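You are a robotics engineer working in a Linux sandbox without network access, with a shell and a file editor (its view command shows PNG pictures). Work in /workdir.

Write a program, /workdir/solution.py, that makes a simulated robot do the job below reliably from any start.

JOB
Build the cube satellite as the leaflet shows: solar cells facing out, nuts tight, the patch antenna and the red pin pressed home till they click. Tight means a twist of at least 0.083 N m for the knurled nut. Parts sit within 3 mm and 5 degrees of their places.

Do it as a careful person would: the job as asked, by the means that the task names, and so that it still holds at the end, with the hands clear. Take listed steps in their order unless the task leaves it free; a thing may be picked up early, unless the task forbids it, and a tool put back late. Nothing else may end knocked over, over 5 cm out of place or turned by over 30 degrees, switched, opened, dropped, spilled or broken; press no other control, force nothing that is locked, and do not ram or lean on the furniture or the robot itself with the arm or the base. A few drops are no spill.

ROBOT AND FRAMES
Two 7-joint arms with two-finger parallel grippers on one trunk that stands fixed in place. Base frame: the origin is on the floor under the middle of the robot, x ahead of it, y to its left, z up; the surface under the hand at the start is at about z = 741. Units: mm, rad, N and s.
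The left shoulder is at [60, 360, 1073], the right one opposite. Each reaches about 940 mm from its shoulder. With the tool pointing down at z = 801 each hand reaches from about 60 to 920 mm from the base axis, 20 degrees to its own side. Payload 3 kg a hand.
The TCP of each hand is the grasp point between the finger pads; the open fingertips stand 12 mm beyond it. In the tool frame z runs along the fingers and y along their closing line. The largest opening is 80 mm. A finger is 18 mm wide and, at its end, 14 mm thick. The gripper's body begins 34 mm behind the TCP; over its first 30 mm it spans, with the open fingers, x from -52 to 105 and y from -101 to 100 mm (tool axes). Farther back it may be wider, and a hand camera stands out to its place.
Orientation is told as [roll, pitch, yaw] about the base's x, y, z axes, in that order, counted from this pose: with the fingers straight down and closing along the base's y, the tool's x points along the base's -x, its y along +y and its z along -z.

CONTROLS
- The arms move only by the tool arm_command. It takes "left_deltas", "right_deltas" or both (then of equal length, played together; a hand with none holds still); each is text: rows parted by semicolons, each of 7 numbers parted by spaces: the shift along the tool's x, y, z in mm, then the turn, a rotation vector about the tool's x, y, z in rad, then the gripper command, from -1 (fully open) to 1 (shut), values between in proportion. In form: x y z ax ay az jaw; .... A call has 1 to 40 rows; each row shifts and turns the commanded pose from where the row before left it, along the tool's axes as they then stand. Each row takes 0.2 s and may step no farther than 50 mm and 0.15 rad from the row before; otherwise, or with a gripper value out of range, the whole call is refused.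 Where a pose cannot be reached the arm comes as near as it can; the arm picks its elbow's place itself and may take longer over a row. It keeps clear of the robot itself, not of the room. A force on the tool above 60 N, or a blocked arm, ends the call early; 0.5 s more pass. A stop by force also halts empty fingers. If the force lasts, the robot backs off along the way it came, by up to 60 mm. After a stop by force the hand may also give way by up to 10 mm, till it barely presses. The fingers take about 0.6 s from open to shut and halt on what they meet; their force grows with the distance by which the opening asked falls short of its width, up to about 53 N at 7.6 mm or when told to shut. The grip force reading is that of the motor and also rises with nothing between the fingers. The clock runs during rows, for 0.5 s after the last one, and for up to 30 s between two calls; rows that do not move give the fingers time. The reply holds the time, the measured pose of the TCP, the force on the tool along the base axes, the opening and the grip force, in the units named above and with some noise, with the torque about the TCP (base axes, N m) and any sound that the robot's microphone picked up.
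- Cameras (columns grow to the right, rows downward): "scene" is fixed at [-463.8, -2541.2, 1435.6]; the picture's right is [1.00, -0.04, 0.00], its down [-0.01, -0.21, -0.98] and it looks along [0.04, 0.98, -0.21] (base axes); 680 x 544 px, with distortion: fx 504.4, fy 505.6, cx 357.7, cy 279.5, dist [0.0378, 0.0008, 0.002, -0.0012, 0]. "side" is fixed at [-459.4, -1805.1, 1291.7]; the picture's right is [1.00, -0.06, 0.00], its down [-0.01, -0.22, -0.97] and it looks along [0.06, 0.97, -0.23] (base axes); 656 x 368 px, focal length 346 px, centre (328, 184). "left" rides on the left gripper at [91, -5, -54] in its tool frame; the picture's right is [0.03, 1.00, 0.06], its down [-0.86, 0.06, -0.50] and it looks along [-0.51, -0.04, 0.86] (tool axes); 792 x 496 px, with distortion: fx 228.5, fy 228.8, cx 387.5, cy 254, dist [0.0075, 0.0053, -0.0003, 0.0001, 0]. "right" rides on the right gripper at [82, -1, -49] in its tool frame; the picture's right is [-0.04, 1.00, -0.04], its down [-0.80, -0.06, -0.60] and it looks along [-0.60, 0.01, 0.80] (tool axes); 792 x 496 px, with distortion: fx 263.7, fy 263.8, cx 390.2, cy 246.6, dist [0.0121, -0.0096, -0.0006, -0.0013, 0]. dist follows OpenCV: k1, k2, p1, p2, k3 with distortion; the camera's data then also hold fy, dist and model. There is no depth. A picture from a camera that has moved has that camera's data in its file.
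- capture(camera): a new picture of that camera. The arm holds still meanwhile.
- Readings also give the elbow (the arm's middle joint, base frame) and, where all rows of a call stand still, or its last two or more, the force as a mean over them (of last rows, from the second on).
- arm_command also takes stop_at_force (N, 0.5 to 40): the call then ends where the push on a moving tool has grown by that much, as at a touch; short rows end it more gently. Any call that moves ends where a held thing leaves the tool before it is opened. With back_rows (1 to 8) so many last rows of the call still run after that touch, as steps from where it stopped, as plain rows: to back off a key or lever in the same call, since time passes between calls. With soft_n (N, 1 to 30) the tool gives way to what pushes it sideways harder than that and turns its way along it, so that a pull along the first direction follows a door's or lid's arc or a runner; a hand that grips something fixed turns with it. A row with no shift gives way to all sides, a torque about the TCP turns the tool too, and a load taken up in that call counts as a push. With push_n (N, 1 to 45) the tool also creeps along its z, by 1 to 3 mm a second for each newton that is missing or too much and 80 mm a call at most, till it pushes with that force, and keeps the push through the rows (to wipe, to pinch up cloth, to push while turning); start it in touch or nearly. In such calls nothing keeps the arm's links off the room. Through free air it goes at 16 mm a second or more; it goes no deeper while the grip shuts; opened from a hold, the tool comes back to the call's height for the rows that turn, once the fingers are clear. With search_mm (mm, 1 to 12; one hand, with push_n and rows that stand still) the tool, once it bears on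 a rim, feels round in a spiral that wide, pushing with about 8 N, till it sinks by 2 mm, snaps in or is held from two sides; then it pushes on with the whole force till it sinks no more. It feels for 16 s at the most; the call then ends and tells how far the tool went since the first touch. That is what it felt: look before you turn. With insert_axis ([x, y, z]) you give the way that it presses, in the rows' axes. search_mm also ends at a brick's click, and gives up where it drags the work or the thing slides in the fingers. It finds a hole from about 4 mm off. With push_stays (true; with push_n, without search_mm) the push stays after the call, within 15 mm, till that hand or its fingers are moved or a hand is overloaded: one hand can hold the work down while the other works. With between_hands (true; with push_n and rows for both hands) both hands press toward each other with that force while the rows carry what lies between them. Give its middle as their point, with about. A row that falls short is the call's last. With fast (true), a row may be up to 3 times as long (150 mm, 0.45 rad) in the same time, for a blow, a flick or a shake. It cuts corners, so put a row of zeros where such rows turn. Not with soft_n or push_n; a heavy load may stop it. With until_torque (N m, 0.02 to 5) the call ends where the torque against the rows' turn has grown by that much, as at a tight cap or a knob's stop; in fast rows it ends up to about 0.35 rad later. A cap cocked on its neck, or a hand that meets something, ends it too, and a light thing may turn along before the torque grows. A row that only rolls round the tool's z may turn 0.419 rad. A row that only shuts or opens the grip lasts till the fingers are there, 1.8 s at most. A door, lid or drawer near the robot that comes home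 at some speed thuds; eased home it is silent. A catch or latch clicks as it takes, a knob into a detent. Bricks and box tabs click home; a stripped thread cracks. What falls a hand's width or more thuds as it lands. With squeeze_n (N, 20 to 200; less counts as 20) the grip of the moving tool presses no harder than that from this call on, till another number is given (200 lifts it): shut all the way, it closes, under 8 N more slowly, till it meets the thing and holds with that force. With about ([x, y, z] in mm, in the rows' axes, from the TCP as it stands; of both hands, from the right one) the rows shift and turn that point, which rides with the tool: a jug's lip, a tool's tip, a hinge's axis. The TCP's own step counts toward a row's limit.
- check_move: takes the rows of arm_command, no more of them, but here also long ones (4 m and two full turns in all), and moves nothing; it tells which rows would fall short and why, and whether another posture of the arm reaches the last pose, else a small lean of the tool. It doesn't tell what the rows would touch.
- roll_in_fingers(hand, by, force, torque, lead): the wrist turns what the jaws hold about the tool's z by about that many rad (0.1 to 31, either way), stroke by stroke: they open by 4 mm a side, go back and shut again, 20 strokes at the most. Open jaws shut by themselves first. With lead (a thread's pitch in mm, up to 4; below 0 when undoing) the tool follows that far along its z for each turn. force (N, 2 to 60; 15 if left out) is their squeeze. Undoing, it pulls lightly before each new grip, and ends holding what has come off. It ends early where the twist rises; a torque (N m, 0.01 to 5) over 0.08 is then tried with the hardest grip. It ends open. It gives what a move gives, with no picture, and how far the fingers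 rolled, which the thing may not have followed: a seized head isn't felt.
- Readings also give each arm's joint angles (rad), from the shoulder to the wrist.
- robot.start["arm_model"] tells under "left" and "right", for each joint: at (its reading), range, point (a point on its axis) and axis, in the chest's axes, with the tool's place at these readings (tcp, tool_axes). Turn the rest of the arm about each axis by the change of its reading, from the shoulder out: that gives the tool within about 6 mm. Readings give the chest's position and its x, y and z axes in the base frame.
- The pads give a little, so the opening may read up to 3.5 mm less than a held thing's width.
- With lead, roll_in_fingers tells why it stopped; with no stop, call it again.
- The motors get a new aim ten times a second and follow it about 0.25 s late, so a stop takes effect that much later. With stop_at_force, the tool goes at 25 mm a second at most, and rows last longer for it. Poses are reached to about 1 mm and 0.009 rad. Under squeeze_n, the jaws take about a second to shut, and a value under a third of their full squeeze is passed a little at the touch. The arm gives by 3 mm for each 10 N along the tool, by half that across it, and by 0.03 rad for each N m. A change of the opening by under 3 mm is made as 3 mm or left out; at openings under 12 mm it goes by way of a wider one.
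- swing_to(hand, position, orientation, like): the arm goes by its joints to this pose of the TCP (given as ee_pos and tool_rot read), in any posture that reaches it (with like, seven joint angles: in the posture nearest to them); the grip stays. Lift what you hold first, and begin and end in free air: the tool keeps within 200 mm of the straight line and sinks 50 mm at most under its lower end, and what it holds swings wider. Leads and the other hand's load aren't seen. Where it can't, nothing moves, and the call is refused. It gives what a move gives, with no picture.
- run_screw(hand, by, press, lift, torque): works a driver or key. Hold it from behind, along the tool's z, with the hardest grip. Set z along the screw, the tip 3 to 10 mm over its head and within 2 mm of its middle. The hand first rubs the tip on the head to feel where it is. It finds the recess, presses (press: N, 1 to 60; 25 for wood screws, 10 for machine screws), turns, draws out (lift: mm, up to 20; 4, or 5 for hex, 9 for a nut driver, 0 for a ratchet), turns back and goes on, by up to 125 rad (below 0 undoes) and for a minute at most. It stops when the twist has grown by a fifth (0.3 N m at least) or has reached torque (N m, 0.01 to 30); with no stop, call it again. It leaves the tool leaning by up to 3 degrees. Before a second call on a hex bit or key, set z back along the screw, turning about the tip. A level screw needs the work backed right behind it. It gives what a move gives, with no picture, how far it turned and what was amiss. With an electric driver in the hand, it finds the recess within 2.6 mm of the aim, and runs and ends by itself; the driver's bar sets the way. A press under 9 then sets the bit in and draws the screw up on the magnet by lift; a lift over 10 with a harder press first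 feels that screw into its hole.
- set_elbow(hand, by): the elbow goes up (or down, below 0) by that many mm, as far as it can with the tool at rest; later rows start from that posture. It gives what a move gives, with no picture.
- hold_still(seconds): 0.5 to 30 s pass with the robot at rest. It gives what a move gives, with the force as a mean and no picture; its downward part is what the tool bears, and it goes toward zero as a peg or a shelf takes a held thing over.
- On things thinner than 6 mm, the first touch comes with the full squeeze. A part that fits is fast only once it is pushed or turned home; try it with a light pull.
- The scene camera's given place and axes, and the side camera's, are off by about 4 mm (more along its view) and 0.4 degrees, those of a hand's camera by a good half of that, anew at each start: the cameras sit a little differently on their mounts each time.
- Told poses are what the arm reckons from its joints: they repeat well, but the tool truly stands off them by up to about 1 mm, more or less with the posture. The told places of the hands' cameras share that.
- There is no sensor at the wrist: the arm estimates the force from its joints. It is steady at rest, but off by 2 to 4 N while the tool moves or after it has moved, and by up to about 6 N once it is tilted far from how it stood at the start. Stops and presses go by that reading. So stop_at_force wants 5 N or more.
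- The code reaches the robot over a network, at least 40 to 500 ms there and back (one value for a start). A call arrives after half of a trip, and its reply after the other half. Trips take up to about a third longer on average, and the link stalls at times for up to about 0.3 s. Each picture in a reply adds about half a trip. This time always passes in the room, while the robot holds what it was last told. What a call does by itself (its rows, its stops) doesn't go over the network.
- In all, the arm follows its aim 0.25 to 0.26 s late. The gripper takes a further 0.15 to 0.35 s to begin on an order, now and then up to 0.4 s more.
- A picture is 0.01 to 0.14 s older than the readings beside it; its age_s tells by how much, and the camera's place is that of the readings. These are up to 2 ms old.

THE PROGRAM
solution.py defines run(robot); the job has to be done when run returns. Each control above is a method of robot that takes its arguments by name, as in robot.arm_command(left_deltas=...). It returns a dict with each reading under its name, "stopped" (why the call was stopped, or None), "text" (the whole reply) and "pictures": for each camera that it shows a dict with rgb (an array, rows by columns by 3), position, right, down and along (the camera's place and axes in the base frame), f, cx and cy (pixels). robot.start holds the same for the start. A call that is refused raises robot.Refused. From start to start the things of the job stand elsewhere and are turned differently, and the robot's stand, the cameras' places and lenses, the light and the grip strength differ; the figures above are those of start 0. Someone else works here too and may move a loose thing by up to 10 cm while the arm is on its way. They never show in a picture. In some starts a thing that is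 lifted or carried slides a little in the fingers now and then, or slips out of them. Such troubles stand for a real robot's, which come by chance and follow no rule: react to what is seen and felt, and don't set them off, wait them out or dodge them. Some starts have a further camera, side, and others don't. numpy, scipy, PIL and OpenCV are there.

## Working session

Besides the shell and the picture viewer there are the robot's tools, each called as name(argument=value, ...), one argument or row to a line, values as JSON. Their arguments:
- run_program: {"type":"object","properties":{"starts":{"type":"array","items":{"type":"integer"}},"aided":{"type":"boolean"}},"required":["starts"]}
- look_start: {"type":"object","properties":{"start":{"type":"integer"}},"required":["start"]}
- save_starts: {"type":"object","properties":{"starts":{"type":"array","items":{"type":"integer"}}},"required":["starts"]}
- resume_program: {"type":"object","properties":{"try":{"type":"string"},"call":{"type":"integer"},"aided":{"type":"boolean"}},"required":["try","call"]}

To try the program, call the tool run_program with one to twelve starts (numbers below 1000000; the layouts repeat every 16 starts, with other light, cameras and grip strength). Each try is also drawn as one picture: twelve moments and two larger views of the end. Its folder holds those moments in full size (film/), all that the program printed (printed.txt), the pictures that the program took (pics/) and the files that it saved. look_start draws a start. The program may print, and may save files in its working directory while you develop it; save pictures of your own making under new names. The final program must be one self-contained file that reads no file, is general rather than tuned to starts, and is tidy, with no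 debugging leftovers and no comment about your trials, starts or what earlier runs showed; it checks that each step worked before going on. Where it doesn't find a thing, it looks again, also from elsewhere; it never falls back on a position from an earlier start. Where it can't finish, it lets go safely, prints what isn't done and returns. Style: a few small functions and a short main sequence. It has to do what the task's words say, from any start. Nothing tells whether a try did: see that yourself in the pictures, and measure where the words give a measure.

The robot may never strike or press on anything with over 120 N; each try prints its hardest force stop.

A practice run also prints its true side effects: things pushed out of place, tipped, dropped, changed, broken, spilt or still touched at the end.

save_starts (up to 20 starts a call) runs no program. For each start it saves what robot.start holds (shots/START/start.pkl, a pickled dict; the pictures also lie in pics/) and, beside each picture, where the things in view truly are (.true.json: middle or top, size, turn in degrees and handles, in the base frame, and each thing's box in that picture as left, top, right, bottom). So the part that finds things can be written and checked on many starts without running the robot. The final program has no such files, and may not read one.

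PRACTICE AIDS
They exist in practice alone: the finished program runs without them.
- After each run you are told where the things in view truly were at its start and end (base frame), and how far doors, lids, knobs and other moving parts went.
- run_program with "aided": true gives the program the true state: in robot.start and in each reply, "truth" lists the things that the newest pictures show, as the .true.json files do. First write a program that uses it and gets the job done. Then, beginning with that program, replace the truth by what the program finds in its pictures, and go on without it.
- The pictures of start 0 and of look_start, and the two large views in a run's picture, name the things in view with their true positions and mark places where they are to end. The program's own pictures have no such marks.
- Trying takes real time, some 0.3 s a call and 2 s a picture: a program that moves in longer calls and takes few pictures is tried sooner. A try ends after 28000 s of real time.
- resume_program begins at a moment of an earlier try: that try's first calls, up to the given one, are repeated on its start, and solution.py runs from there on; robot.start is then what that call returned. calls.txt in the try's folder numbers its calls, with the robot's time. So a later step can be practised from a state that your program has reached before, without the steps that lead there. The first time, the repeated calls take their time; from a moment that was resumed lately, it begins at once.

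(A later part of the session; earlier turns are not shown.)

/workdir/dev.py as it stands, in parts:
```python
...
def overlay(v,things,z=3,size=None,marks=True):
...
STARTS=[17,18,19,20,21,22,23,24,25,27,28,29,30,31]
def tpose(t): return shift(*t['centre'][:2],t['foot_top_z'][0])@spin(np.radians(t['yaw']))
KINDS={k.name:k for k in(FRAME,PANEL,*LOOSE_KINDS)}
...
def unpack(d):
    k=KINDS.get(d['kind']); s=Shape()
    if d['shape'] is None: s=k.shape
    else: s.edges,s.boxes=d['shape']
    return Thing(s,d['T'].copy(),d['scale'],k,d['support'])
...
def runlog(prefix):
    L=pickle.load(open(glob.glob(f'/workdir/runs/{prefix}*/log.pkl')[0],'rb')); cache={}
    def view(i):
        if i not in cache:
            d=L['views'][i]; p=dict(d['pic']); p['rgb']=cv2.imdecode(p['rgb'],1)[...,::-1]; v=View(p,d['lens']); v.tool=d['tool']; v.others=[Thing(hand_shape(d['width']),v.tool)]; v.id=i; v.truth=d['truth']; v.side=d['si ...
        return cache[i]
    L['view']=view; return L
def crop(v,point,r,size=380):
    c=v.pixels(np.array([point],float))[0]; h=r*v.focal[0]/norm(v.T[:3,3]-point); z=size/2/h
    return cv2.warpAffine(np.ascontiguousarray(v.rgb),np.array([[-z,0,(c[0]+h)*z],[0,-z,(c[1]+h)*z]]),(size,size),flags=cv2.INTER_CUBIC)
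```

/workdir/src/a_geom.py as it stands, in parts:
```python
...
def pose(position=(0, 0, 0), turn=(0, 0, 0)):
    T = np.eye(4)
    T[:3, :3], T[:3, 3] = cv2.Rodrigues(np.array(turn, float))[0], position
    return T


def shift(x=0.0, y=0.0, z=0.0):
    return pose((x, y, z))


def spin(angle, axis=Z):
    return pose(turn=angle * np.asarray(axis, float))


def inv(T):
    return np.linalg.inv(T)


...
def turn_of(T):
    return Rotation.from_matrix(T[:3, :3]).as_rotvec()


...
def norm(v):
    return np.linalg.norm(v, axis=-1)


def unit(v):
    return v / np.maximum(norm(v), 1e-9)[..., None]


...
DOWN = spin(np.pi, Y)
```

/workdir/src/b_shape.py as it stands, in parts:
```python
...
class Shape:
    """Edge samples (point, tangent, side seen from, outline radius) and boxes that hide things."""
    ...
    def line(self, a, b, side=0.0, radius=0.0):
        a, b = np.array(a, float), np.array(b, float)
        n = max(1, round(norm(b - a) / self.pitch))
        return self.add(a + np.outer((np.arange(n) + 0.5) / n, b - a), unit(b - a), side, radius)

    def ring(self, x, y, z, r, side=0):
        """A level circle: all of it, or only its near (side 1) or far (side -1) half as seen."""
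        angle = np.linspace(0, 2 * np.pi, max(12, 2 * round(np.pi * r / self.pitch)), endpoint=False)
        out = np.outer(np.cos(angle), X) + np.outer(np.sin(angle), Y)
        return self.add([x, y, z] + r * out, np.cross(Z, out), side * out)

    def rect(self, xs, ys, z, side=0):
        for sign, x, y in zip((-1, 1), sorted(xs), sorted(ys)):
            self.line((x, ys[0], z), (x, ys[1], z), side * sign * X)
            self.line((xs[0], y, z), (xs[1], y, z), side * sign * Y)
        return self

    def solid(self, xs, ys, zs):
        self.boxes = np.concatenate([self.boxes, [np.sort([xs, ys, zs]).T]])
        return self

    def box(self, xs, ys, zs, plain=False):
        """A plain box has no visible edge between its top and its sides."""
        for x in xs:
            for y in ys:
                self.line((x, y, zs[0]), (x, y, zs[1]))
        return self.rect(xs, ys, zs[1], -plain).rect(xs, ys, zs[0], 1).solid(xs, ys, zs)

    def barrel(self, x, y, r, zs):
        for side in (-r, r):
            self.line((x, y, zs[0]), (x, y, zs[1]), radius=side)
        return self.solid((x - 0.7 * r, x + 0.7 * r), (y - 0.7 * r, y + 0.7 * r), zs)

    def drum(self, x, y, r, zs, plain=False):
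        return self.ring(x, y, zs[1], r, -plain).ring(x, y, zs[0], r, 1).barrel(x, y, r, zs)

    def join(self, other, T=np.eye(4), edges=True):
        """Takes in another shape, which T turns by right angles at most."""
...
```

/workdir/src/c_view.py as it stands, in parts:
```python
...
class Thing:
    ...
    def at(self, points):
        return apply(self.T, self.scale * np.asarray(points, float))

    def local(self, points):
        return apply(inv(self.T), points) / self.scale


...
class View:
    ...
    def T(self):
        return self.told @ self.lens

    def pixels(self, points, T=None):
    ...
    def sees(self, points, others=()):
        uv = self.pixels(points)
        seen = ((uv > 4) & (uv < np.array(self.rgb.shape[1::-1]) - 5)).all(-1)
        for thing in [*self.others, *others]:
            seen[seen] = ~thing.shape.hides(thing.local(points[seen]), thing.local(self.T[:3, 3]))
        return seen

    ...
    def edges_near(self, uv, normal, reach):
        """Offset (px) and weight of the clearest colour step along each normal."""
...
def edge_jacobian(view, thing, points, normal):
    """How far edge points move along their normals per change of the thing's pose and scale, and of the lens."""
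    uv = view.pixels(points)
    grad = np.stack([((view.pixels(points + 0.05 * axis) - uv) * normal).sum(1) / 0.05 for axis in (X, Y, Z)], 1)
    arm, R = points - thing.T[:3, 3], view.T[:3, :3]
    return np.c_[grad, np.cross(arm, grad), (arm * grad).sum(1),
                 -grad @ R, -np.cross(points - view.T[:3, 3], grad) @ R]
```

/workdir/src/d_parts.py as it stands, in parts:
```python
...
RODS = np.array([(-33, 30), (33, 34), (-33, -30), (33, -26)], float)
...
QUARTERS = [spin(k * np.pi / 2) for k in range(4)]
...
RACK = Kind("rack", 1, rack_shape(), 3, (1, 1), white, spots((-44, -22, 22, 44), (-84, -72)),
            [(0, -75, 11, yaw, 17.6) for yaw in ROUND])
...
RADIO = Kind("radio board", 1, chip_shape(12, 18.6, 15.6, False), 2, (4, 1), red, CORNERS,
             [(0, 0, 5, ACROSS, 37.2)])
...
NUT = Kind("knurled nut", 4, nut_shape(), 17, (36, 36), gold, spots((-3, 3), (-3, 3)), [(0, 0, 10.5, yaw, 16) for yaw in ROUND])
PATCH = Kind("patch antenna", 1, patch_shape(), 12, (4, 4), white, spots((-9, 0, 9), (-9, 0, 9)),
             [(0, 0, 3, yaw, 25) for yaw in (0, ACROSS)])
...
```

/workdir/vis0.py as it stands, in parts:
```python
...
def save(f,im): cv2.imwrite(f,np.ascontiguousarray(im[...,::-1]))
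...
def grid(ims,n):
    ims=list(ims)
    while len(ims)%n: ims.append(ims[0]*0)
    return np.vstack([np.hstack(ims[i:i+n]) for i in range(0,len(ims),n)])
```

run_program(
  starts=[22,21],
  aided=true,
)

```text
start 22: the program ran to its end; ended at 595 s after 225 calls; force stops 0; side effects: none; picture: runs/011_start22/film.png
truly, at the start (base frame, mm): satellite frame middle [688.0, 39.0, 809.0], turned -88.0 degrees; battery board middle [886.0, 323.0, 767.0], turned -74.0 degrees; spacer bar middle [830.0, -350.0, 767.0], turned 102.0 degrees; spacer bar middle [809.0, -387.0, 767.0], turned 66.0 degrees; computer board middle [889.0, 186.0, 767.0], turned -55.0 degrees; spacer bar middle [782.0, -433.0, 767.0], turned -88.0 degrees; spacer bar middle [805.0, -471.0, 767.0], turned -55.0 degrees; radio board middle [747.0, 202.0, 761.0], turned -33.0 degrees; antenna deck middle [764.0, 367.0, 776.0], turned -2.0 degrees; solar panel middle [715.0, -170.0, 798.0], turned -94.0 degrees; solar panel middle [747.0, -172.0, 798.0], turned -94.0 degrees; solar panel middle [780.0, -174.0, 798.0], turned -94.0 degrees; solar panel middle [812.0, -177.0, 798.0], turned -94.0 degrees; knurled nut middle [762.0, -332.0, 762.0], turned -23.0 degrees; knurled nut middle [750.0, -363.0, 762.0], turned 69.0 degrees; knurled nut middle [737.0, -391.0, 762.0], turned 107.0 degrees
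truly, at the end (base frame, mm): satellite frame middle [688.0, 37.0, 809.0], turned -89.0 degrees; battery board middle [688.0, 37.0, 784.0], turned -89.0 degrees; spacer bar middle [693.0, 7.0, 813.0], turned -89.0 degrees; spacer bar middle [692.0, 6.0, 785.0], turned -89.0 degrees; computer board middle [688.0, 37.0, 811.0], turned -88.0 degrees; spacer bar middle [680.0, 109.0, 758.0], turned 91.0 degrees; spacer bar middle [687.0, 68.0, 811.0], turned 91.0 degrees; radio board middle [687.0, 37.0, 833.0], turned -89.0 degrees; antenna deck middle [764.0, 367.0, 776.0], turned -2.0 degrees; solar panel middle [714.0, -169.0, 798.0], turned -94.0 degrees; solar panel middle [747.0, -170.0, 798.0], turned -94.0 degrees; solar panel middle [779.0, -174.0, 798.0], turned -94.0 degrees; solar panel middle [812.0, -177.0, 798.0], turned -94.0 degrees; knurled nut middle [762.0, -332.0, 762.0], turned -23.0 degrees; knurled nut middle [750.0, -363.0, 762.0], turned 69.0 degrees; knurled nut middle [737.0, -391.0, 762.0], turned 107.0 degrees

start 21: the program ran to its end; ended at 400 s after 144 calls; force stops 0; side effects: cube bar2 is still touched; picture: runs/011_start21/film.png
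truly, at the start (base frame, mm): satellite frame middle [705.0, 78.0, 812.0], turned -111.0 degrees; battery board middle [791.0, 274.0, 768.0], turned 91.0 degrees; spacer bar middle [780.0, -252.0, 767.0], turned 78.0 degrees; spacer bar middle [790.0, -285.0, 767.0], turned 88.0 degrees; computer board middle [646.0, 391.0, 768.0], turned -179.0 degrees; spacer bar middle [785.0, -324.0, 767.0], turned 73.0 degrees; spacer bar middle [800.0, -367.0, 767.0], turned 101.0 degrees; radio board middle [659.0, 270.0, 762.0], turned -27.0 degrees; antenna deck middle [771.0, 393.0, 778.0], turned 66.0 degrees; solar panel middle [761.0, -71.0, 801.0], turned -93.0 degrees; solar panel middle [795.0, -73.0, 801.0], turned -93.0 degrees; solar panel middle [829.0, -75.0, 801.0], turned -93.0 degrees; solar panel middle [863.0, -77.0, 801.0], turned -93.0 degrees; knurled nut middle [718.0, -216.0, 762.0], turned 132.0 degrees; knurled nut middle [700.0, -260.0, 762.0], turned 116.0 degrees; knurled nut middle [707.0, -307.0, 762.0], turned 43.0 degrees
truly, at the end (base frame, mm): satellite frame middle [705.0, 78.0, 813.0], turned -111.0 degrees; battery board middle [704.0, 80.0, 890.0], turned -111.0 degrees; spacer bar middle [780.0, -252.0, 767.0], turned 78.0 degrees; spacer bar middle [790.0, -285.0, 767.0], turned 88.0 degrees; computer board middle [646.0, 391.0, 768.0], turned -179.0 degrees; spacer bar middle [718.0, 106.0, 909.0], turned 69.0 degrees; spacer bar middle [800.0, -367.0, 767.0], turned 101.0 degrees; radio board middle [659.0, 270.0, 762.0], turned -27.0 degrees; antenna deck middle [771.0, 393.0, 778.0], turned 66.0 degrees; solar panel middle [763.0, -71.0, 801.0], turned -93.0 degrees; solar panel middle [795.0, -73.0, 801.0], turned -93.0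 degrees; solar panel middle [829.0, -75.0, 801.0], turned -93.0 degrees; solar panel middle [863.0, -77.0, 801.0], turned -93.0 degrees; knurled nut middle [718.0, -216.0, 762.0], turned 132.0 degrees; knurled nut middle [700.0, -260.0, 762.0], turned 116.0 degrees; knurled nut middle [722.0, -333.0, 762.0], turned 43.0 degrees
p.kind.name,'frame'); keep(b,'stack%d'%i)
    ~~~~~~~^^^^^^
  File "solution.py", line 1007, in mount
    self.inspect(arm, load)
    ~~~~~~~~~~~~^^^^^^^^^^^
  File "solution.py", line 992, in inspect
    raise Trouble("the frame is no longer there")
<run_path>.Trouble: the frame is no longer there
```

```bash
cd /workdir && grep -h "^table" runs/011_start2*/log.txt; sed -n '/STATE looked/,/STATE stack0/p' runs/011_start21/log.txt | cut -c1-200; echo; sed -n '/STATE looked/,/STATE stack1/p' runs/011_start22/log.txt | cut -c1-200; grep -E "fit .* (inspect|mount)|ound" runs/011_start22/log.txt | tail -16| cut -c1-150
```

```text
table 750.0819563875988 size 127.9960310894976 [array([ 0.6 , -1.76,  0.83]), array([2.24, 1.24, 1.47])]
table 749.716235221989 size 120.40394307547554 [array([-0.09, -1.83, -3.29]), array([0.1 , 1.36, 1.34])]
=== STATE looked call 120 t 211.2 344.1 real 231
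#121 r arm_  [ 422.2 -482.4 1080.3] F [0.6 1.5 1.2] Tz 0.0 w 80.0 0.0 
#122 l arm_  [790.3 275.  815.4] F [-0.5  0.9 -0.2] Tz -0.01 w 67.1 0.1 
#123 view 60 left
   fit 4 follow battery board [60] sup 0.71 at [791.37 273.7  754.13] 91.3 moved [-0.21 -0.93 -0.01] [-0.    0.    0.09]
   fit 5 follow battery board [60] sup 0.72 at [791.48 273.71 754.15] 91.3 moved [-0.2  -1.04  0.  ] [-0.    0.    0.05]
#124 l arm_  [790.2 275.  815.6] F [-0.4  0.7 -0.3] Tz -0.02 w 44.9 0.0 
#125 l arm_  [791.3 275.2 795.3] F [-0.8  0.8  2.3] Tz 0.08 w 44.9 0.2 
#126 l arm_ {'stop_at_force': 10} [791.5 275.4 770.6] F [0.4 0.6 1.2] Tz -0.04 w 44.9 0.1 
#127 l arm_  [791.4 275.3 770.6] F [0.4 0.3 1.5] Tz -0.02 w 37.8 39.9 
#128 l arm_  [702.8  78.5 912.8] F [-0.5  0.4  0.1] Tz -0.08 w 37.8 39.9 
#129 view 61 left
   fit 6 inspect battery board [61] sup 0.54 at [703.97  78.44 896.73] -111.6 moved [1.47 0.76 0.36] [-0.03  0.01  0.05]
   fit 7 follow frame [61] sup 0.72 at [705.31  77.76 750.08] -110.9 moved [ 0.08 -0.08  0.  ] [-0.   -0.    0.18]
   fit 8 follow frame [61] sup 0.72 at [705.31  77.76 750.08] -110.9 moved [ 0.08 -0.08  0.  ] [-0.   -0.    0.18]
#130 l arm_  [702.9  80.1 896.2] F [-0.3  1.7 -1.1] Tz 0.02 w 37.8 39.9 
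#131 l arm_ {'stop_at_force': 8} [703.4  79.9 891.6] F [0.9 1.1 0.3] Tz -0.17 w 37.8 40.1 stopped in row 1 (left hand): the force on the tool changed by as much as was asked; the commanded pose now li
#132 l arm_  [703.4  79.8 891.6] F [0.6 1.2 0.6] Tz -0.16 w 45.6 0.1 
#133 l arm_  [704.4  77.5 912.1] F [-0.6  0.8  0.3] Tz -0.03 w 45.6 0.0 
#134 l arm_  [704.5  77.6 912.1] F [-0.8  0.4  0.3] Tz -0.14 w 80.0 0.2 
#135 view 62 left
   fit 9 mount battery board [62] sup 0.17 at [705.12  77.8  769.41] -110.8 moved [ 0.03 -0.19 -0.66] [ 0.01 -0.01  0.06]
   true satellite frame [705.0, 78.0, 813.0] -111.0 0 [750.0, 875.0]
   true battery board [704.0, 80.0, 890.0] -111.0 0 [875.0, 904.0]
=== STATE stack0 call 135 t 378.7 350.7 real 255

=== STATE looked call 122 t 217.3 354.6 real 232
#123 r arm_  [ 420.5 -482.7 1079. ] F [0.4 0.9 1.8] Tz 0.02 w 80.0 0.0 
#124 l arm_  [886.2 321.1 816.7] F [-1.2 -0.7  0.9] Tz -0.06 w 65.1 0.0 
#125 view 61 left
   fit 4 follow battery board [61] sup 0.68 at [885.6  323.43 753.85] -74.5 moved [0.19 0.78 0.06] [-0.  -0.   0.1]
   fit 5 follow battery board [61] sup 0.80 at [885.85 323.5  753.89] -74.5 moved [0.18 1.03 0.11] [-0.   -0.    0.09]
#126 l arm_  [886.2 321.3 817.1] F [-1.1 -0.7  1.2] Tz -0.06 w 43.0 0.0 
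#127 l arm_  [886.8 321.4 796.6] F [-0.6  0.6  1.1] Tz -0.02 w 43.0 0.1 
#128 l arm_ {'stop_at_force': 10} [886.9 321.8 772.1] F [-1.1 -0.1  0.9] Tz -0.09 w 43.0 0.1 
#129 l arm_  [886.9 321.8 772.1] F [-1.4 -0.8  1.4] Tz -0.07 w 35.5 64.0 
#130 l arm_  [685.9  37.7 906.3] F [-0.1 -2.  -1.2] Tz 0.06 w 35.5 64.4 
#131 view 62 left
   fit 6 inspect battery board [62] sup 0.45 at [685.31  37.64 888.  ] -88.4 moved [ 1.93 -0.15 -0.07] [ 0.   -0.11  0.1 ]
   fit 7 follow frame [62] sup 0.87 at [687.9   38.92 749.72] -87.9 moved [0.19 0.02 0.  ] [-0.   -0.   -0.02]
   fit 8 follow frame [62] sup 0.87 at [687.9   38.92 749.72] -87.9 moved [0.19 0.02 0.  ] [-0.   -0.   -0.02]
#132 l arm_  [686.3  39.2 890. ] F [-0.2 -0.5 -2. ] Tz 0.01 w 35.5 64.0 
#133 l arm_ {'stop_at_force': 8} [686.5  38.5 886.3] F [-1.6 -0.8  0.7] Tz -0.03 w 35.5 63.9 stopped in row 1 (left hand): the force on the tool changed by as much as was asked; the commanded pose now
#134 l arm_  [686.6  39.7 886.4] F [-1.2 -0.9  0.8] Tz 0.0 w 43.5 0.0 
#135 l arm_  [689.1  39.9 906.2] F [-0.8 -0.6  0.7] Tz -0.09 w 43.5 0.0 
#136 l arm_  [689.   39.7 906.2] F [-0.8 -0.6  0.7] Tz -0.09 w 79.6 0.1 
#137 view 63 left
   fit 9 mount battery board [63] sup 0.76 at [688.43  38.72 769.82] -88.0 moved [0.22 0.52 1.3 ] [ 0.01 -0.02 -0.04]
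   true satellite frame [688.0, 39.0, 809.0] -88.0 0 [750.0, 868.0]
   true battery board [688.0, 39.0, 784.0] -88.0 0 [770.0, 797.0]
=== STATE stack0 call 137 t 387.9 361.2 real 256
#138 l arm_  [ 419.6  479.8 1081.9] F [-0.2 -1.7  1.1] Tz -0.01 w 79.6 0.1 
#139 r arm_  [ 781.2 -432.3  817.4] F [0.8 0.4 0.8] Tz -0.04 w 35.5 0.1 
#140 view 64 right
   fit 10 follow spacer bar [64] sup 0.90 at [ 782.22 -434.13  753.7 ] 91.5 moved [-0.26 -0.68  0.01] [-0.   -0.   -0.39]
   fit 11 follow spacer bar [64] sup 0.90 at [ 782.21 -434.13  753.7 ] 91.5 moved [-0.26 -0.67  0.01] [-0.   -0.   -0.39]
#141 r arm_  [ 781.3 -432.3  817.7] F [0.8 0.4 0.8] Tz -0.04 w 13.4 0.1 
#142 r arm_  [ 781.4 -432.5  797.7] F [-0.8  1.   1. ] Tz -0.05 w 13.4 0.0 
#143 r arm_ {'stop_at_force': 10} [ 781.7 -432.7  772.4] F [0.1 0.7 0.4] Tz -0.05 w 13.4 0.2 
#144 r arm_  [ 781.7 -432.7  772.2] F [0.2 0.6 0.6] Tz -0.04 w 4.6 64.0 
#145 r arm_  [680.9  67.6 904.6] F [ 0.3  0.  -0.1] Tz -0.07 w 4.6 63.8 
#146 view 65 right
   fit 12 inspect spacer bar [65] sup 0.64 at [680.34  67.84 886.58] -87.2 moved [1.36 0.07 0.05] [-0.07  0.04 -0.01]
   fit 13 follow frame [65] sup 0.69 at [688.18  38.11 749.72] -87.8 moved [0.81 0.25 0.  ] [ 0.  -0.   0.1]
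   fit 14 follow frame [65] sup 0.69 at [688.18  38.07 749.72] -87.8 moved [0.85 0.25 0.  ] [ 0.  -0.   0.1]
#147 r arm_  [680.9  68.5 888.8] F [ 0.2 -0.1  0.4] Tz 0.11 w 4.6 64.1 
#148 r arm_ {'stop_at_force': 8} [681.   68.7 882.7] F [0.7 0.5 1.3] Tz -0.1 w 4.6 63.8 stopped in row 1 (right hand): the force on the tool changed by as much as was asked; the commanded pose now lie
#149 r arm_  [681.1  68.6 882.6] F [0.7 0.5 1.2] Tz -0.1 w 13.7 0.0 
#150 r arm_  [687.3  68.4 907.3] F [-0.3  2.7 -0.6] Tz -0.06 w 13.7 0.0 
#151 r arm_  [687.4  68.2 907.1] F [-0.3  2.4 -0.6] Tz -0.07 w 80.0 0.1 
#152 view 66 right
   fit 15 mount spacer bar [66] sup 0.17 at [687.59  72.47 767.54] -87.2 moved [-3.83  0.71 -2.56] [-0.05 -0.53  0.59]
   true satellite frame [688.0, 39.0, 809.0] -88.0 0 [750.0, 868.0]
   true spacer bar [830.0, -350.0, 767.0] 102.0 0 [754.0, 780.0]
   true spacer bar [809.0, -387.0, 767.0] 66.0 0 [754.0, 780.0]
   true spacer bar [680.0, 108.0, 758.0] 92.0 111 [749.0, 767.0]
   true spacer bar [805.0, -471.0, 767.0] -55.0 0 [754.0, 780.0]
=== STATE stack1 call 152 t 395.1 422.9 real 280
   fit 6 inspect battery board [62] sup 0.45 at [685.31  37.64 888.  ] -88.4 moved [ 1.93 -0.15 -0.07] [ 0.   -0.11  0.1 ]
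   fit 9 mount battery board [63] sup 0.76 at [688.43  38.72 769.82] -88.0 moved [0.22 0.52 1.3 ] [ 0.01 -0.02 -0.04]
   fit 12 inspect spacer bar [65] sup 0.64 at [680.34  67.84 886.58] -87.2 moved [1.36 0.07 0.05] [-0.07  0.04 -0.01]
   fit 15 mount spacer bar [66] sup 0.17 at [687.59  72.47 767.54] -87.2 moved [-3.83  0.71 -2.56] [-0.05 -0.53  0.59]
   fit 18 inspect spacer bar [68] sup 0.69 at [693.33   7.95 887.79] -88.0 moved [-0.31  0.06  0.07] [-0.09 -0.    0.25]
   fit 21 mount spacer bar [69] sup 0.77 at [693.1    7.43 771.02] -87.5 moved [ 0.28 -0.03  0.93] [-0.03  0.02  0.38]
   fit 24 inspect computer board [71] sup 0.57 at [686.72  36.31 889.05] -88.2 moved [ 0.88 -0.11 -0.04] [ 0.   0.1 -0.2]
   fit 27 mount computer board [72] sup 0.63 at [687.75  38.09 796.46] -88.3 moved [ 0.66 -0.43  0.44] [ 0.02 -0.05 -0.39]
   fit 30 inspect spacer bar [74] sup 0.63 at [688.02  69.89 888.17] -88.5 moved [-0.83 -0.1   0.05] [-0.02 -0.02 -0.14]
   fit 33 mount spacer bar [75] sup 0.73 at [686.49  67.88 795.69] -88.5 moved [-0.   -0.2  -1.91] [ 0.2   0.01 -0.3 ]
   fit 36 inspect spacer bar [77] sup 0.55 at [691.55   7.11 888.82] -88.3 moved [-0.69 -1.18  0.15] [ 0.12 -0.02  0.13]
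   fit 39 mount spacer bar [78] sup 0.81 at [692.34   6.6  799.12] -88.4 moved [ 0.29 -0.4   1.52] [ 0.1   0.01 -0.14]
   fit 42 inspect radio board [80] sup 0.45 at [686.65  36.06 889.17] -88.0 moved [ 0.03 -0.15 -0.  ] [ 0.    0.02 -0.07]
   fit 45 mount radio board [81] sup 0.58 at [687.52  36.95 825.11] -88.6 moved [ 0.49 -1.    1.57] [ 0.08 -0.28 -0.23]
```

```bash
cd /workdir && grep -h "stopped" runs/011_start2*/log.txt | cut -c1-420; python3 - <<'E'
from dev import *
L=runlog('011_start22'); ims=[]
for i in (6,12,15,36,42):
    f=L['fits'][i]; v=L['view'](f['views'][0]); t=unpack(f['thing']); ims.append(overlay(v,[t],size=380))
    print(i,np.degrees(turn_of(inv(DOWN)@v.tool)),v.tool[:3,2])
L=runlog('011_start21')
for i in (6,):
    f=L['fits'][i]; v=L['view'](f['views'][0]); t=unpack(f['thing']); ims.append(overlay(v,[t],size=380))
L=runlog('011_start22'); F=unpack(L['fits'][8]['thing']); v=L['view'](63)
for r in sorted(RODS,key=lambda r:norm(F.at([*r,125])-v.T[:3,3]))[:2]: ims.append(crop(v,F.at([*r,122]),22))
save('v/t.png',grid(ims,4))
E
```

```text
#131 l arm_ {'stop_at_force': 8} [703.4  79.9 891.6] F [0.9 1.1 0.3] Tz -0.17 w 37.8 40.1 stopped in row 1 (left hand): the force on the tool changed by as much as was asked; the commanded pose now lies on the row's line, as far along as the tool got
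#133 l arm_ {'stop_at_force': 8} [686.5  38.5 886.3] F [-1.6 -0.8  0.7] Tz -0.03 w 35.5 63.9 stopped in row 1 (left hand): the force on the tool changed by as much as was asked; the commanded pose now lies on the row's line, as far along as the tool got
#148 r arm_ {'stop_at_force': 8} [681.   68.7 882.7] F [0.7 0.5 1.3] Tz -0.1 w 4.6 63.8 stopped in row 1 (right hand): the force on the tool changed by as much as was asked; the commanded pose now lies on the row's line, as far along as the tool got
6 [-28.151  -0.382 176.933] [ 0.31  -0.002 -0.951]
12 [  0.021   0.469 176.268] [-0.     0.005 -1.   ]
15 [ -0.207  -0.106 176.813] [ 0.002 -0.001 -1.   ]
36 [  0.08   -0.113 178.493] [-0.001 -0.001 -1.   ]
42 [ -0.202  -0.074 178.087] [ 0.002 -0.001 -1.   ]
```

View /workdir/v/t.png

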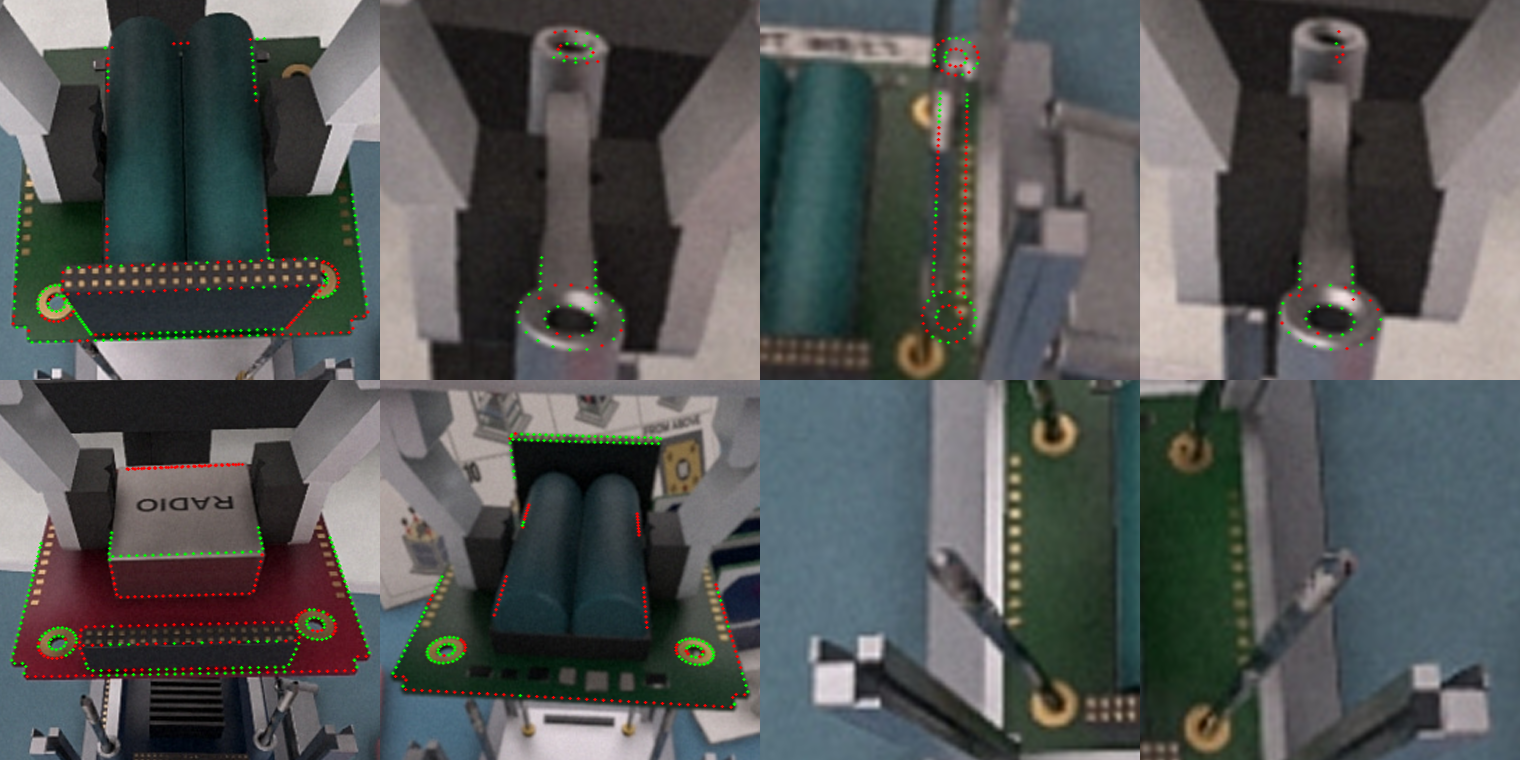

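```bash
cd /workdir && python3 - <<'E'
from dev import *
L=runlog('011_start22'); ims=[]
for t,ids in L['sets']:
    t=unpack(t)
    if t.kind in (RACK,RADIO): continue
    for i in (ids+ids)[:4]:
        ims.append(overlay(L['view'](i),[t],size=250,marks=False))
save('v/t.png',grid(ims,8))
E
```

```text
(no output)
```

View /workdir/v/t.png

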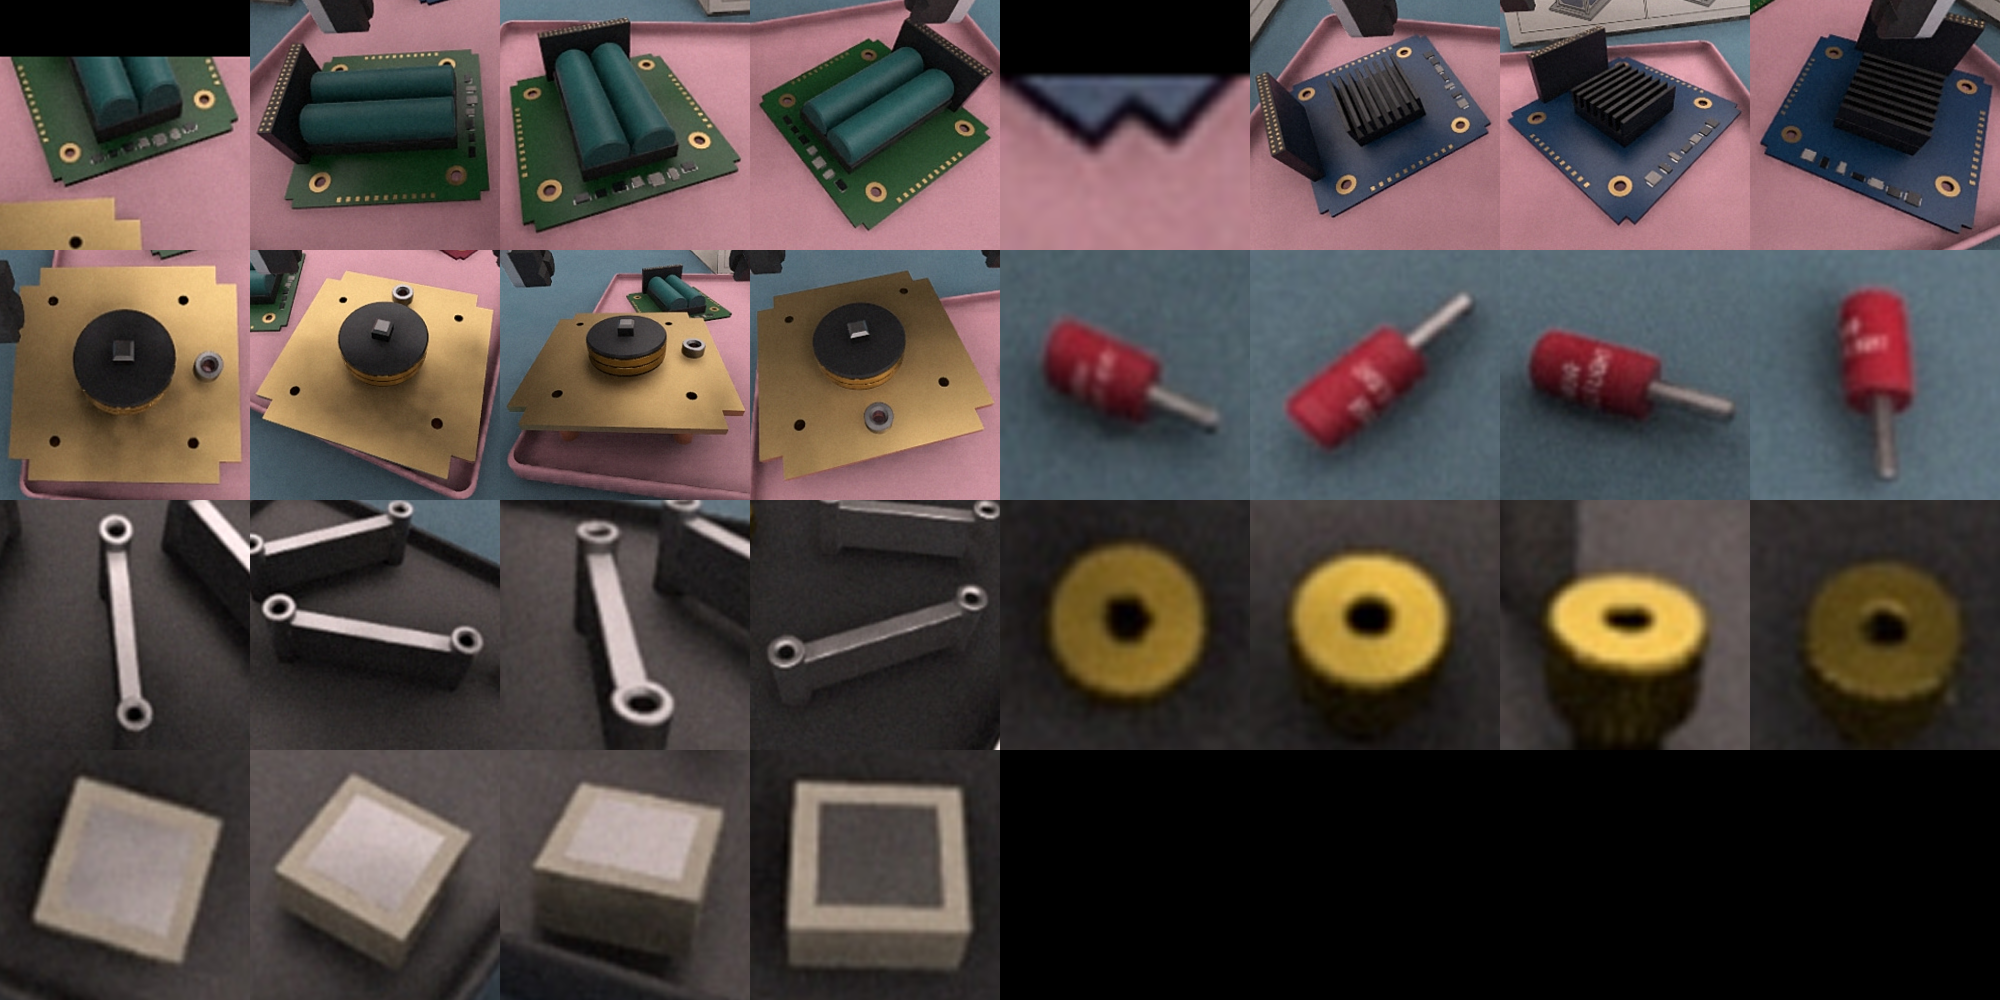

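```bash
cd /workdir && cat > big.py <<'E'
from dev import *
def big(models,obs,priors,iters=14,reach=2,show=()):
    """models {name:(fn,P)}; obs: dict(model,key,T0,views,run,zkey,tilt)"""
    idx={}; x0=[]; sg=[]
    def var(k,m,s):
        if k not in idx:
            m=np.atleast_1d(m).astype(float); idx[k]=np.arange(len(x0),len(x0)+len(m)); x0.extend(m); sg.extend(np.broadcast_to(s,m.shape))
        return idx[k]
    pn={}
    for n,(fn,P) in models.items(): pn[n]=np.array([var(('p',k),v,1.0)[0] for k,v in P.items()],int)
    for o in obs:
        r=o['run']; o['is']=var(('s',r),*priors[r]['s']); o['iz']=var((o['zkey'],r),*priors[r].get(o['zkey'],(o['T0'][2,3],1))); tl=o.get('tilt',1e-4); o['ip']=var(('t',r,o['key']),np.zeros(6),(5,5,o.get('dz',.2),tl,tl,.1))
        o['iv']=[(var(('l',r,v.side),np.r_[v.lens[:3,3],turn_of(v.lens)],(2,2,2,.004,.004,.004)),var(('v',r,v.id),np.zeros(3),.12)) for v in o['views']]
    x0=np.array(x0); sg=np.array(sg); x=x0.copy()
    for it in range(iters):
        H=np.diag(sg**-2.); g=-(x-x0)/sg**2; SS={}; sup={}
        for n,(fn,P) in models.items():
            p=x[pn[n]]; S=fn(*p); dS=[]
            for i in range(len(p)):
                for h in(1e-3,-1e-3):
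                    q=p.copy(); q[i]+=h; e=fn(*q).edges
                    if len(e)==len(S.edges): dS.append((e-S.edges)/h); break
            SS[n]=S,np.array(dS).reshape(len(p),len(S.edges),10)
        for o in obs:
            S,dS=SS[o['model']]; q=x[o['ip']]; T=pose(turn=q[3:])@o['T0']; T[:3,3]=np.r_[o['T0'][:2,3],x[o['iz']]]+q[:3]; t=o['thing']=Thing(S,T,x[o['is']][0])
            for v,(il,iv) in zip(o['views'],o['iv']):
                if not hasattr(v,'told0'): v.told0=v.told
                v.told=shift(*x[iv])@v.told0; v.lens=pose(x[il][:3],x[il][3:])
                e=S.edges; sight=t.local(v.T[:3,3])-e[:,:3]; out=unit(np.cross(e[:,3:6],sight)); pts=e[:,:3]+e[:,9:]*out
                keep=(e[:,6:9]*sight).sum(1)>=0; keep[keep]=v.sees(t.at(pts[keep]),[t,*o.get('others',[])]); i=np.flatnonzero(keep)
                if len(i)<3: continue
                W=t.at(pts[i]); uv=v.pixels(W); al=v.pixels(t.at(pts[i]+e[i,3:6]))-uv; k=norm(al)>.15; i,W,uv,nr=i[k],W[k],uv[k],unit(al[k])[:,::-1]*[1,-1]
                rr=3 if it<4 else reach; off,w=v.edges_near(uv,nr,rr); J=edge_jacobian(v,t,W,nr); dp=(dS[:,i,:3]+dS[:,i,9:]*out[i])@t.T[:3,:3].T*t.scale
                J=np.c_[J[:,:6],J[:,6]/t.scale,J[:,7:],J[:,2],-J[:,:3],(dp*J[:,:3]).sum(-1).T]; c=np.r_[o['ip'],o['is'],il,o['iz'],iv,pn[o['model']]]
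                sup.setdefault(o['model'],[]).append((w*(abs(off)<.5)).mean()); w=w/(1+(off/(.3*rr))**2)**2/(.4+len(i)/200)
                H[np.ix_(c,c)]+=J.T@(J*w[:,None]); g[c]+=J.T@(w*off)
        x+=np.linalg.solve(H,g)*(1.4 if it<iters-2 else 1)
    sd=np.sqrt(np.diag(np.linalg.inv(H))); done=set()
    for n,(fn,P) in models.items():
        print(n,'%.2f'%np.mean(sup[n]),' '.join('%s=%.2f%s'%(k,x[i],'?' if sd[i]>.25 else '') for k,i in zip(P,pn[n]) if k not in done)); done|=set(P)
    for k,i in idx.items():
        if k[0] in('s','l','table','floor'): print(k,x[i]*(130 if k[0]=='s' else 1),x0[i][:3]*(130 if k[0]=='s' else 1))
    print('view sd',np.std([x[i] for k,i in idx.items() if k[0]=='v'],0))
    ims=[overlay(v,[o['thing']],size=330) for n in show for o in [o for o in obs if o['model']==n][:1] for v in o['views'][1:4]]
    if ims: save('v/t.png',grid(ims,6))
    return x,idx
E
cat > u4.py <<'E'
from big import *
def plate(half,notch,bot,top,plain):
    side=Shape(2).line((half,-notch,top),(half,notch,top),-plain*X).line((half,-notch,bot),(half,notch,bot),X).solid((0,half),(-notch,notch),(bot,top))
    for s in(-1,1): side.line((notch,s*notch,top),(half,s*notch,top),-plain*s*Y).line((notch,s*notch,bot),(half,s*notch,bot),s*Y)
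    p=Shape(1.2)
    for q in QUARTERS: p.join(side,q)
    return p
def board(bh,bn,bt,rz,ro,ri,rx,ry,hx,hy0,hy1,hz):
    b=plate(bh,bn,0,bt,True).join(Shape(2).box((-hx,hx),(hy0,hy1),(bt,hz),True))
    for x,y in RODS*[rx/33,ry/30]: b.ring(x,y,bt+.2+0*rz,ro).ring(x,y,bt+.2,ri)
    return b
B=dict(bh=44,bn=40,bt=1.8,rz=0,ro=4.9,ri=2.2,rx=33,ry=30,hx=24,hy0=37.4,hy1=42.6)
def bat(*p):
    cx,cz,cr,kx,ky,kz=p[12:]; c=Shape(2).barrel(-cx,cz,cr,(-30,30)).barrel(cx,cz,cr,(-30,30))
    return board(*p[:12]).join(c,spin(np.pi/2,X)).join(Shape(2).rect((-kx,kx),(-ky,ky),p[2],1).solid((-kx,kx),(-ky,ky),(p[2],10)))
def com(*p): return board(*p[:12]).join(Shape(2).box((-p[12],p[12]),(-p[13],p[13]),(p[2],p[14]),True))
def rad(*p): return board(*p[:12]).join(Shape(2).box((-p[12],p[12]),(-p[13],p[13]),(p[2],p[14])))
def deck(dh,dn,db,dt,dr,dz,pw,pw2,pz,sy,sr,sz,si,hr,dx,dy):
    d=plate(dh,dn,db,dt,False).join(Shape(2).drum(0,0,dr,(dt,dz))).rect((-pw,pw),(-pw,pw),pz).rect((-pw2,pw2),(-pw2,pw2),dz,1).solid((-pw,pw),(-pw,pw),(dz,pz))
    d.drum(0,sy,sr,(dt,sz)).ring(0,sy,sz,si)
    for x,y in RODS*[dx/33,dy/30]: d.ring(x,y,dt,hr)
    return d
def spacer(ty,tr,tz,ti,tiz,ww,wz):
    s=Shape(1.5).solid((-ww,ww),(-26,26),(0,wz))
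    for k in(-1,1): s.ring(0,ty*k,tz,tr).ring(0,ty*k,tiz,ti).line((ww*k,-24,wz),(ww*k,24,wz)).solid((-4,4),(26*k,34*k),(0,25))
    return s
def nut(nr,nz,ni): return Shape(1).ring(0,0,nz,nr).ring(0,0,nz,ni).solid((-5,5),(-5,5),(0,nz))
def patch(qw,qz,qi): return Shape(1.5).box((-qw,qw),(-qw,qw),(0,qz)).rect((-qi,qi),(-qi,qi),qz+.1)
def pin(kr,hr2,e0,e1,e2,az,er):
    u=Shape(1).barrel(0,0,kr,(6,19)).barrel(0,0,hr2,(-20,2)).ring(0,0,e0,er).ring(0,0,e1,er).ring(0,0,e2,1.2)
    return Shape().join(u,shift(z=az)@spin(np.pi/2,Y))
def fs(b,bz,pl,plz,sx,sy0,sy1,stz,r0,r1,r2,rtz,sor,soz,rr,ax,ay):
    f=Shape(3).box((-b,b),(-b,b),(0,bz)).rect((-pl,pl),(-pl,pl),plz).solid((-pl,pl),(-pl,pl),(bz,plz)).join(Shape(1.5).box((-sx,sx),(sy0,sy1),(plz,stz),True))
    rail=Shape(1).rect((r1,r2),(r1,r2),rtz).rect((r0,r1),(r0,r1),rtz).solid((r1,r2),(r1,r2),(15.4,rtz)).solid((r0,r1),(r0,r1),(15.4,rtz)).solid((42,50),(42,50),(15.4,rtz-8))
    for q in QUARTERS: f.join(rail,q)
    for x,y in RODS*[ax/33,ay/30]: f.join(Shape(1.5).drum(x,y,sor,(plz,soz),True)).barrel(x,y,rr,(19.5,125))
    return f
M={'frame':(fs,dict(b=64.4,bz=6.8,pl=50,plz=16.1,sx=23.7,sy0=37.3,sy1=42.2,stz=20.3,r0=41.4,r1=44.6,r2=49.8,rtz=120.7,sor=4.25,soz=20.3,rr=1.8,ax=33,ay=30)),
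'battery board':(bat,dict(B,hz=29.4,cx=9.3,cz=11.3,cr=9.3,kx=19,ky=32,kz=10)),'computer board':(com,dict(B,hz=29.4,ux=17,uy=17,uz=17)),'radio board':(rad,dict(B,hz2=12,vx=18.6,vy=18.6,vz=15.6)),
'antenna deck':(deck,dict(dh=50,dn=41,db=27,dt=29.7,dr=20.4,dz=42.5,pw=3,pw2=4,pz=49,sy=-36,sr=5.4,sz=35.4,si=3.3,hr=2.15,dx=33,dy=30)),
'spacer bar':(spacer,dict(ty=30,tr=5,tz=27.8,ti=2.4,tiz=27.3,ww=3,wz=23)),'knurled nut':(nut,dict(nr=7.5,nz=17,ni=2.1)),'patch antenna':(patch,dict(qw=12.5,qz=11.8,qi=9)),'red pin':(pin,dict(kr=2.5,hr2=7,e0=-21.6,e1=3.6,e2=21.5,az=7,er=6.5))}
if __name__=='__main__':
  obs=[]; pri={}
  for r in('011_start22','011_start21'):
    L=runlog(r); tr=[t for v in L['views'][:8] for t in v['truth'] or []]; g=lambda n:next(t for t in tr if n in t['name'])
    print([(t['name'][:5],t['size'],t['foot_top_z']) for t in map(g,('frame','batt','deck','spacer','nut','solar'))])
    pri[r]=dict(s=(g('frame')['size'][0]/130,.002),table=(g('frame')['foot_top_z'][0],.4),floor=(g('batt')['foot_top_z'][0],.4))
    for k in(2,3):
        f=L['fits'][k]; obs.append(dict(model='frame',key=k,T0=f['thing']['T'],views=[L['view'](i) for i in f['views']],run=r,zkey='table'))
    for t,ids in L['sets']:
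        if t['kind'] in M: obs.append(dict(model=t['kind'],key=t['kind'],T0=t['T'],views=[L['view'](i) for i in ids],run=r,zkey='table' if t['kind']=='red pin' else 'floor'))
  x,idx=big(M,obs,pri,20,show=('battery board','computer board','antenna deck','red pin'))
  print([(k[2],x[i][2].round(1)) for k,i in idx.items() if k[0]=='t'])
E
export OMP_NUM_THREADS=1; time python3 u4.py | sed 's/np.float64//g'
```

```text
[('satel', [120.0, 120.0, 119.0], [750.0, 868.0]), ('batte', [82.0, 82.0, 27.0], [754.0, 781.0]), ('anten', [93.0, 93.0, 45.0], [754.0, 799.0]), ('space', [9.0, 65.0, 26.0], [754.0, 780.0]), ('knurl', [15.0, 15.0, 16.0], [754.0, 770.0]), ('solar', [82.0, 2.0, 87.0], [754.0, 841.0])]
[('satel', [127.0, 127.0, 125.0], [750.0, 875.0]), ('batte', [86.0, 86.0, 29.0], [754.0, 783.0]), ('anten', [98.0, 98.0, 48.0], [754.0, 802.0]), ('space', [10.0, 69.0, 27.0], [754.0, 781.0]), ('knurl', [16.0, 16.0, 17.0], [754.0, 770.0]), ('solar', [86.0, 2.0, 92.0], [755.0, 847.0])]
frame 0.66 b=64.60 bz=6.62? pl=50.21 plz=15.79? sx=23.80 sy0=37.62 sy1=42.52? stz=19.77? r0=41.57 r1=44.79 r2=50.07 rtz=121.08? sor=4.22 soz=20.39? rr=1.82 ax=33.16 ay=30.17
battery board 0.76 bh=44.16 bn=40.14 bt=1.86 rz=0.00? ro=4.67 ri=2.27 rx=33.12 ry=30.11 hx=23.95 hy0=37.37 hy1=42.68 hz=29.42 cx=9.54 cz=12.34 cr=9.41 kx=19.88 ky=30.97 kz=10.00?
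computer board 0.78 ux=17.95 uy=17.86 uz=15.37
radio board 0.76 hz2=10.87 vx=18.89 vy=19.84 vz=15.65
antenna deck 0.63 dh=50.24 dn=41.01 db=27.01 dt=30.50 dr=21.27 dz=41.76 pw=2.86 pw2=3.38 pz=49.12 sy=-36.15 sr=5.92 sz=35.99 si=3.73 hr=2.19 dx=33.11 dy=30.11
spacer bar 0.89 ty=30.10 tr=4.98 tz=27.71 ti=2.34 tiz=27.06 ww=2.95 wz=23.72
knurled nut 0.52 nr=7.51 nz=16.71? ni=2.19
patch antenna 0.76 qw=12.58 qz=11.81 qi=9.04
red pin 0.57 kr=1.20 hr2=6.96 e0=-21.28? e1=3.95? e2=20.81? az=6.84? er=6.48
('s', '011_start22') [119.979] [120.]
('table', '011_start22') [749.846] [750.]
('l', '011_start22', 'right') [ 0.     1.54   1.48  -0.004  0.002 -0.002] [0.097 1.355 1.342]
('l', '011_start22', 'left') [-0.132 -1.751 -3.494 -0.    -0.     0.   ] [-0.092 -1.832 -3.288]
('floor', '011_start22') [753.933] [754.]
('s', '011_start21') [127.136] [127.]
('table', '011_start21') [750.317] [750.]
('l', '011_start21', 'right') [2.385 1.124 1.681 0.001 0.004 0.003] [2.24  1.236 1.467]
('l', '011_start21', 'left') [ 0.353 -2.124  1.462 -0.001  0.005  0.002] [ 0.601 -1.762  0.826]
('floor', '011_start21') [754.064] [754.]
view sd [0.041 0.047 0.031]
[(2, (-0.0)), (3, (0.1)), ('battery board', (-0.1)), ('computer board', (0.0)), ('radio board', (-0.1)), ('antenna deck', (-0.0)), ('red pin', (-0.1)), ('spacer bar', (0.1)), ('knurled nut', (0.0)), ('patch antenna', (0.1)), (2, (0.0)), (3, (-0.0)), ('battery board', (0.2)), ('computer board', (-0.0)), ('radio board', (0.0)), ('antenna deck', (0.1)), ('red pin', (0.1)), ('spacer bar', (-0.1)), ('knurled nut', (-0.0)), ('patch antenna', (-0.1))]
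real	0m10.896s
user	0m10.418s
sys	0m0.486s
```

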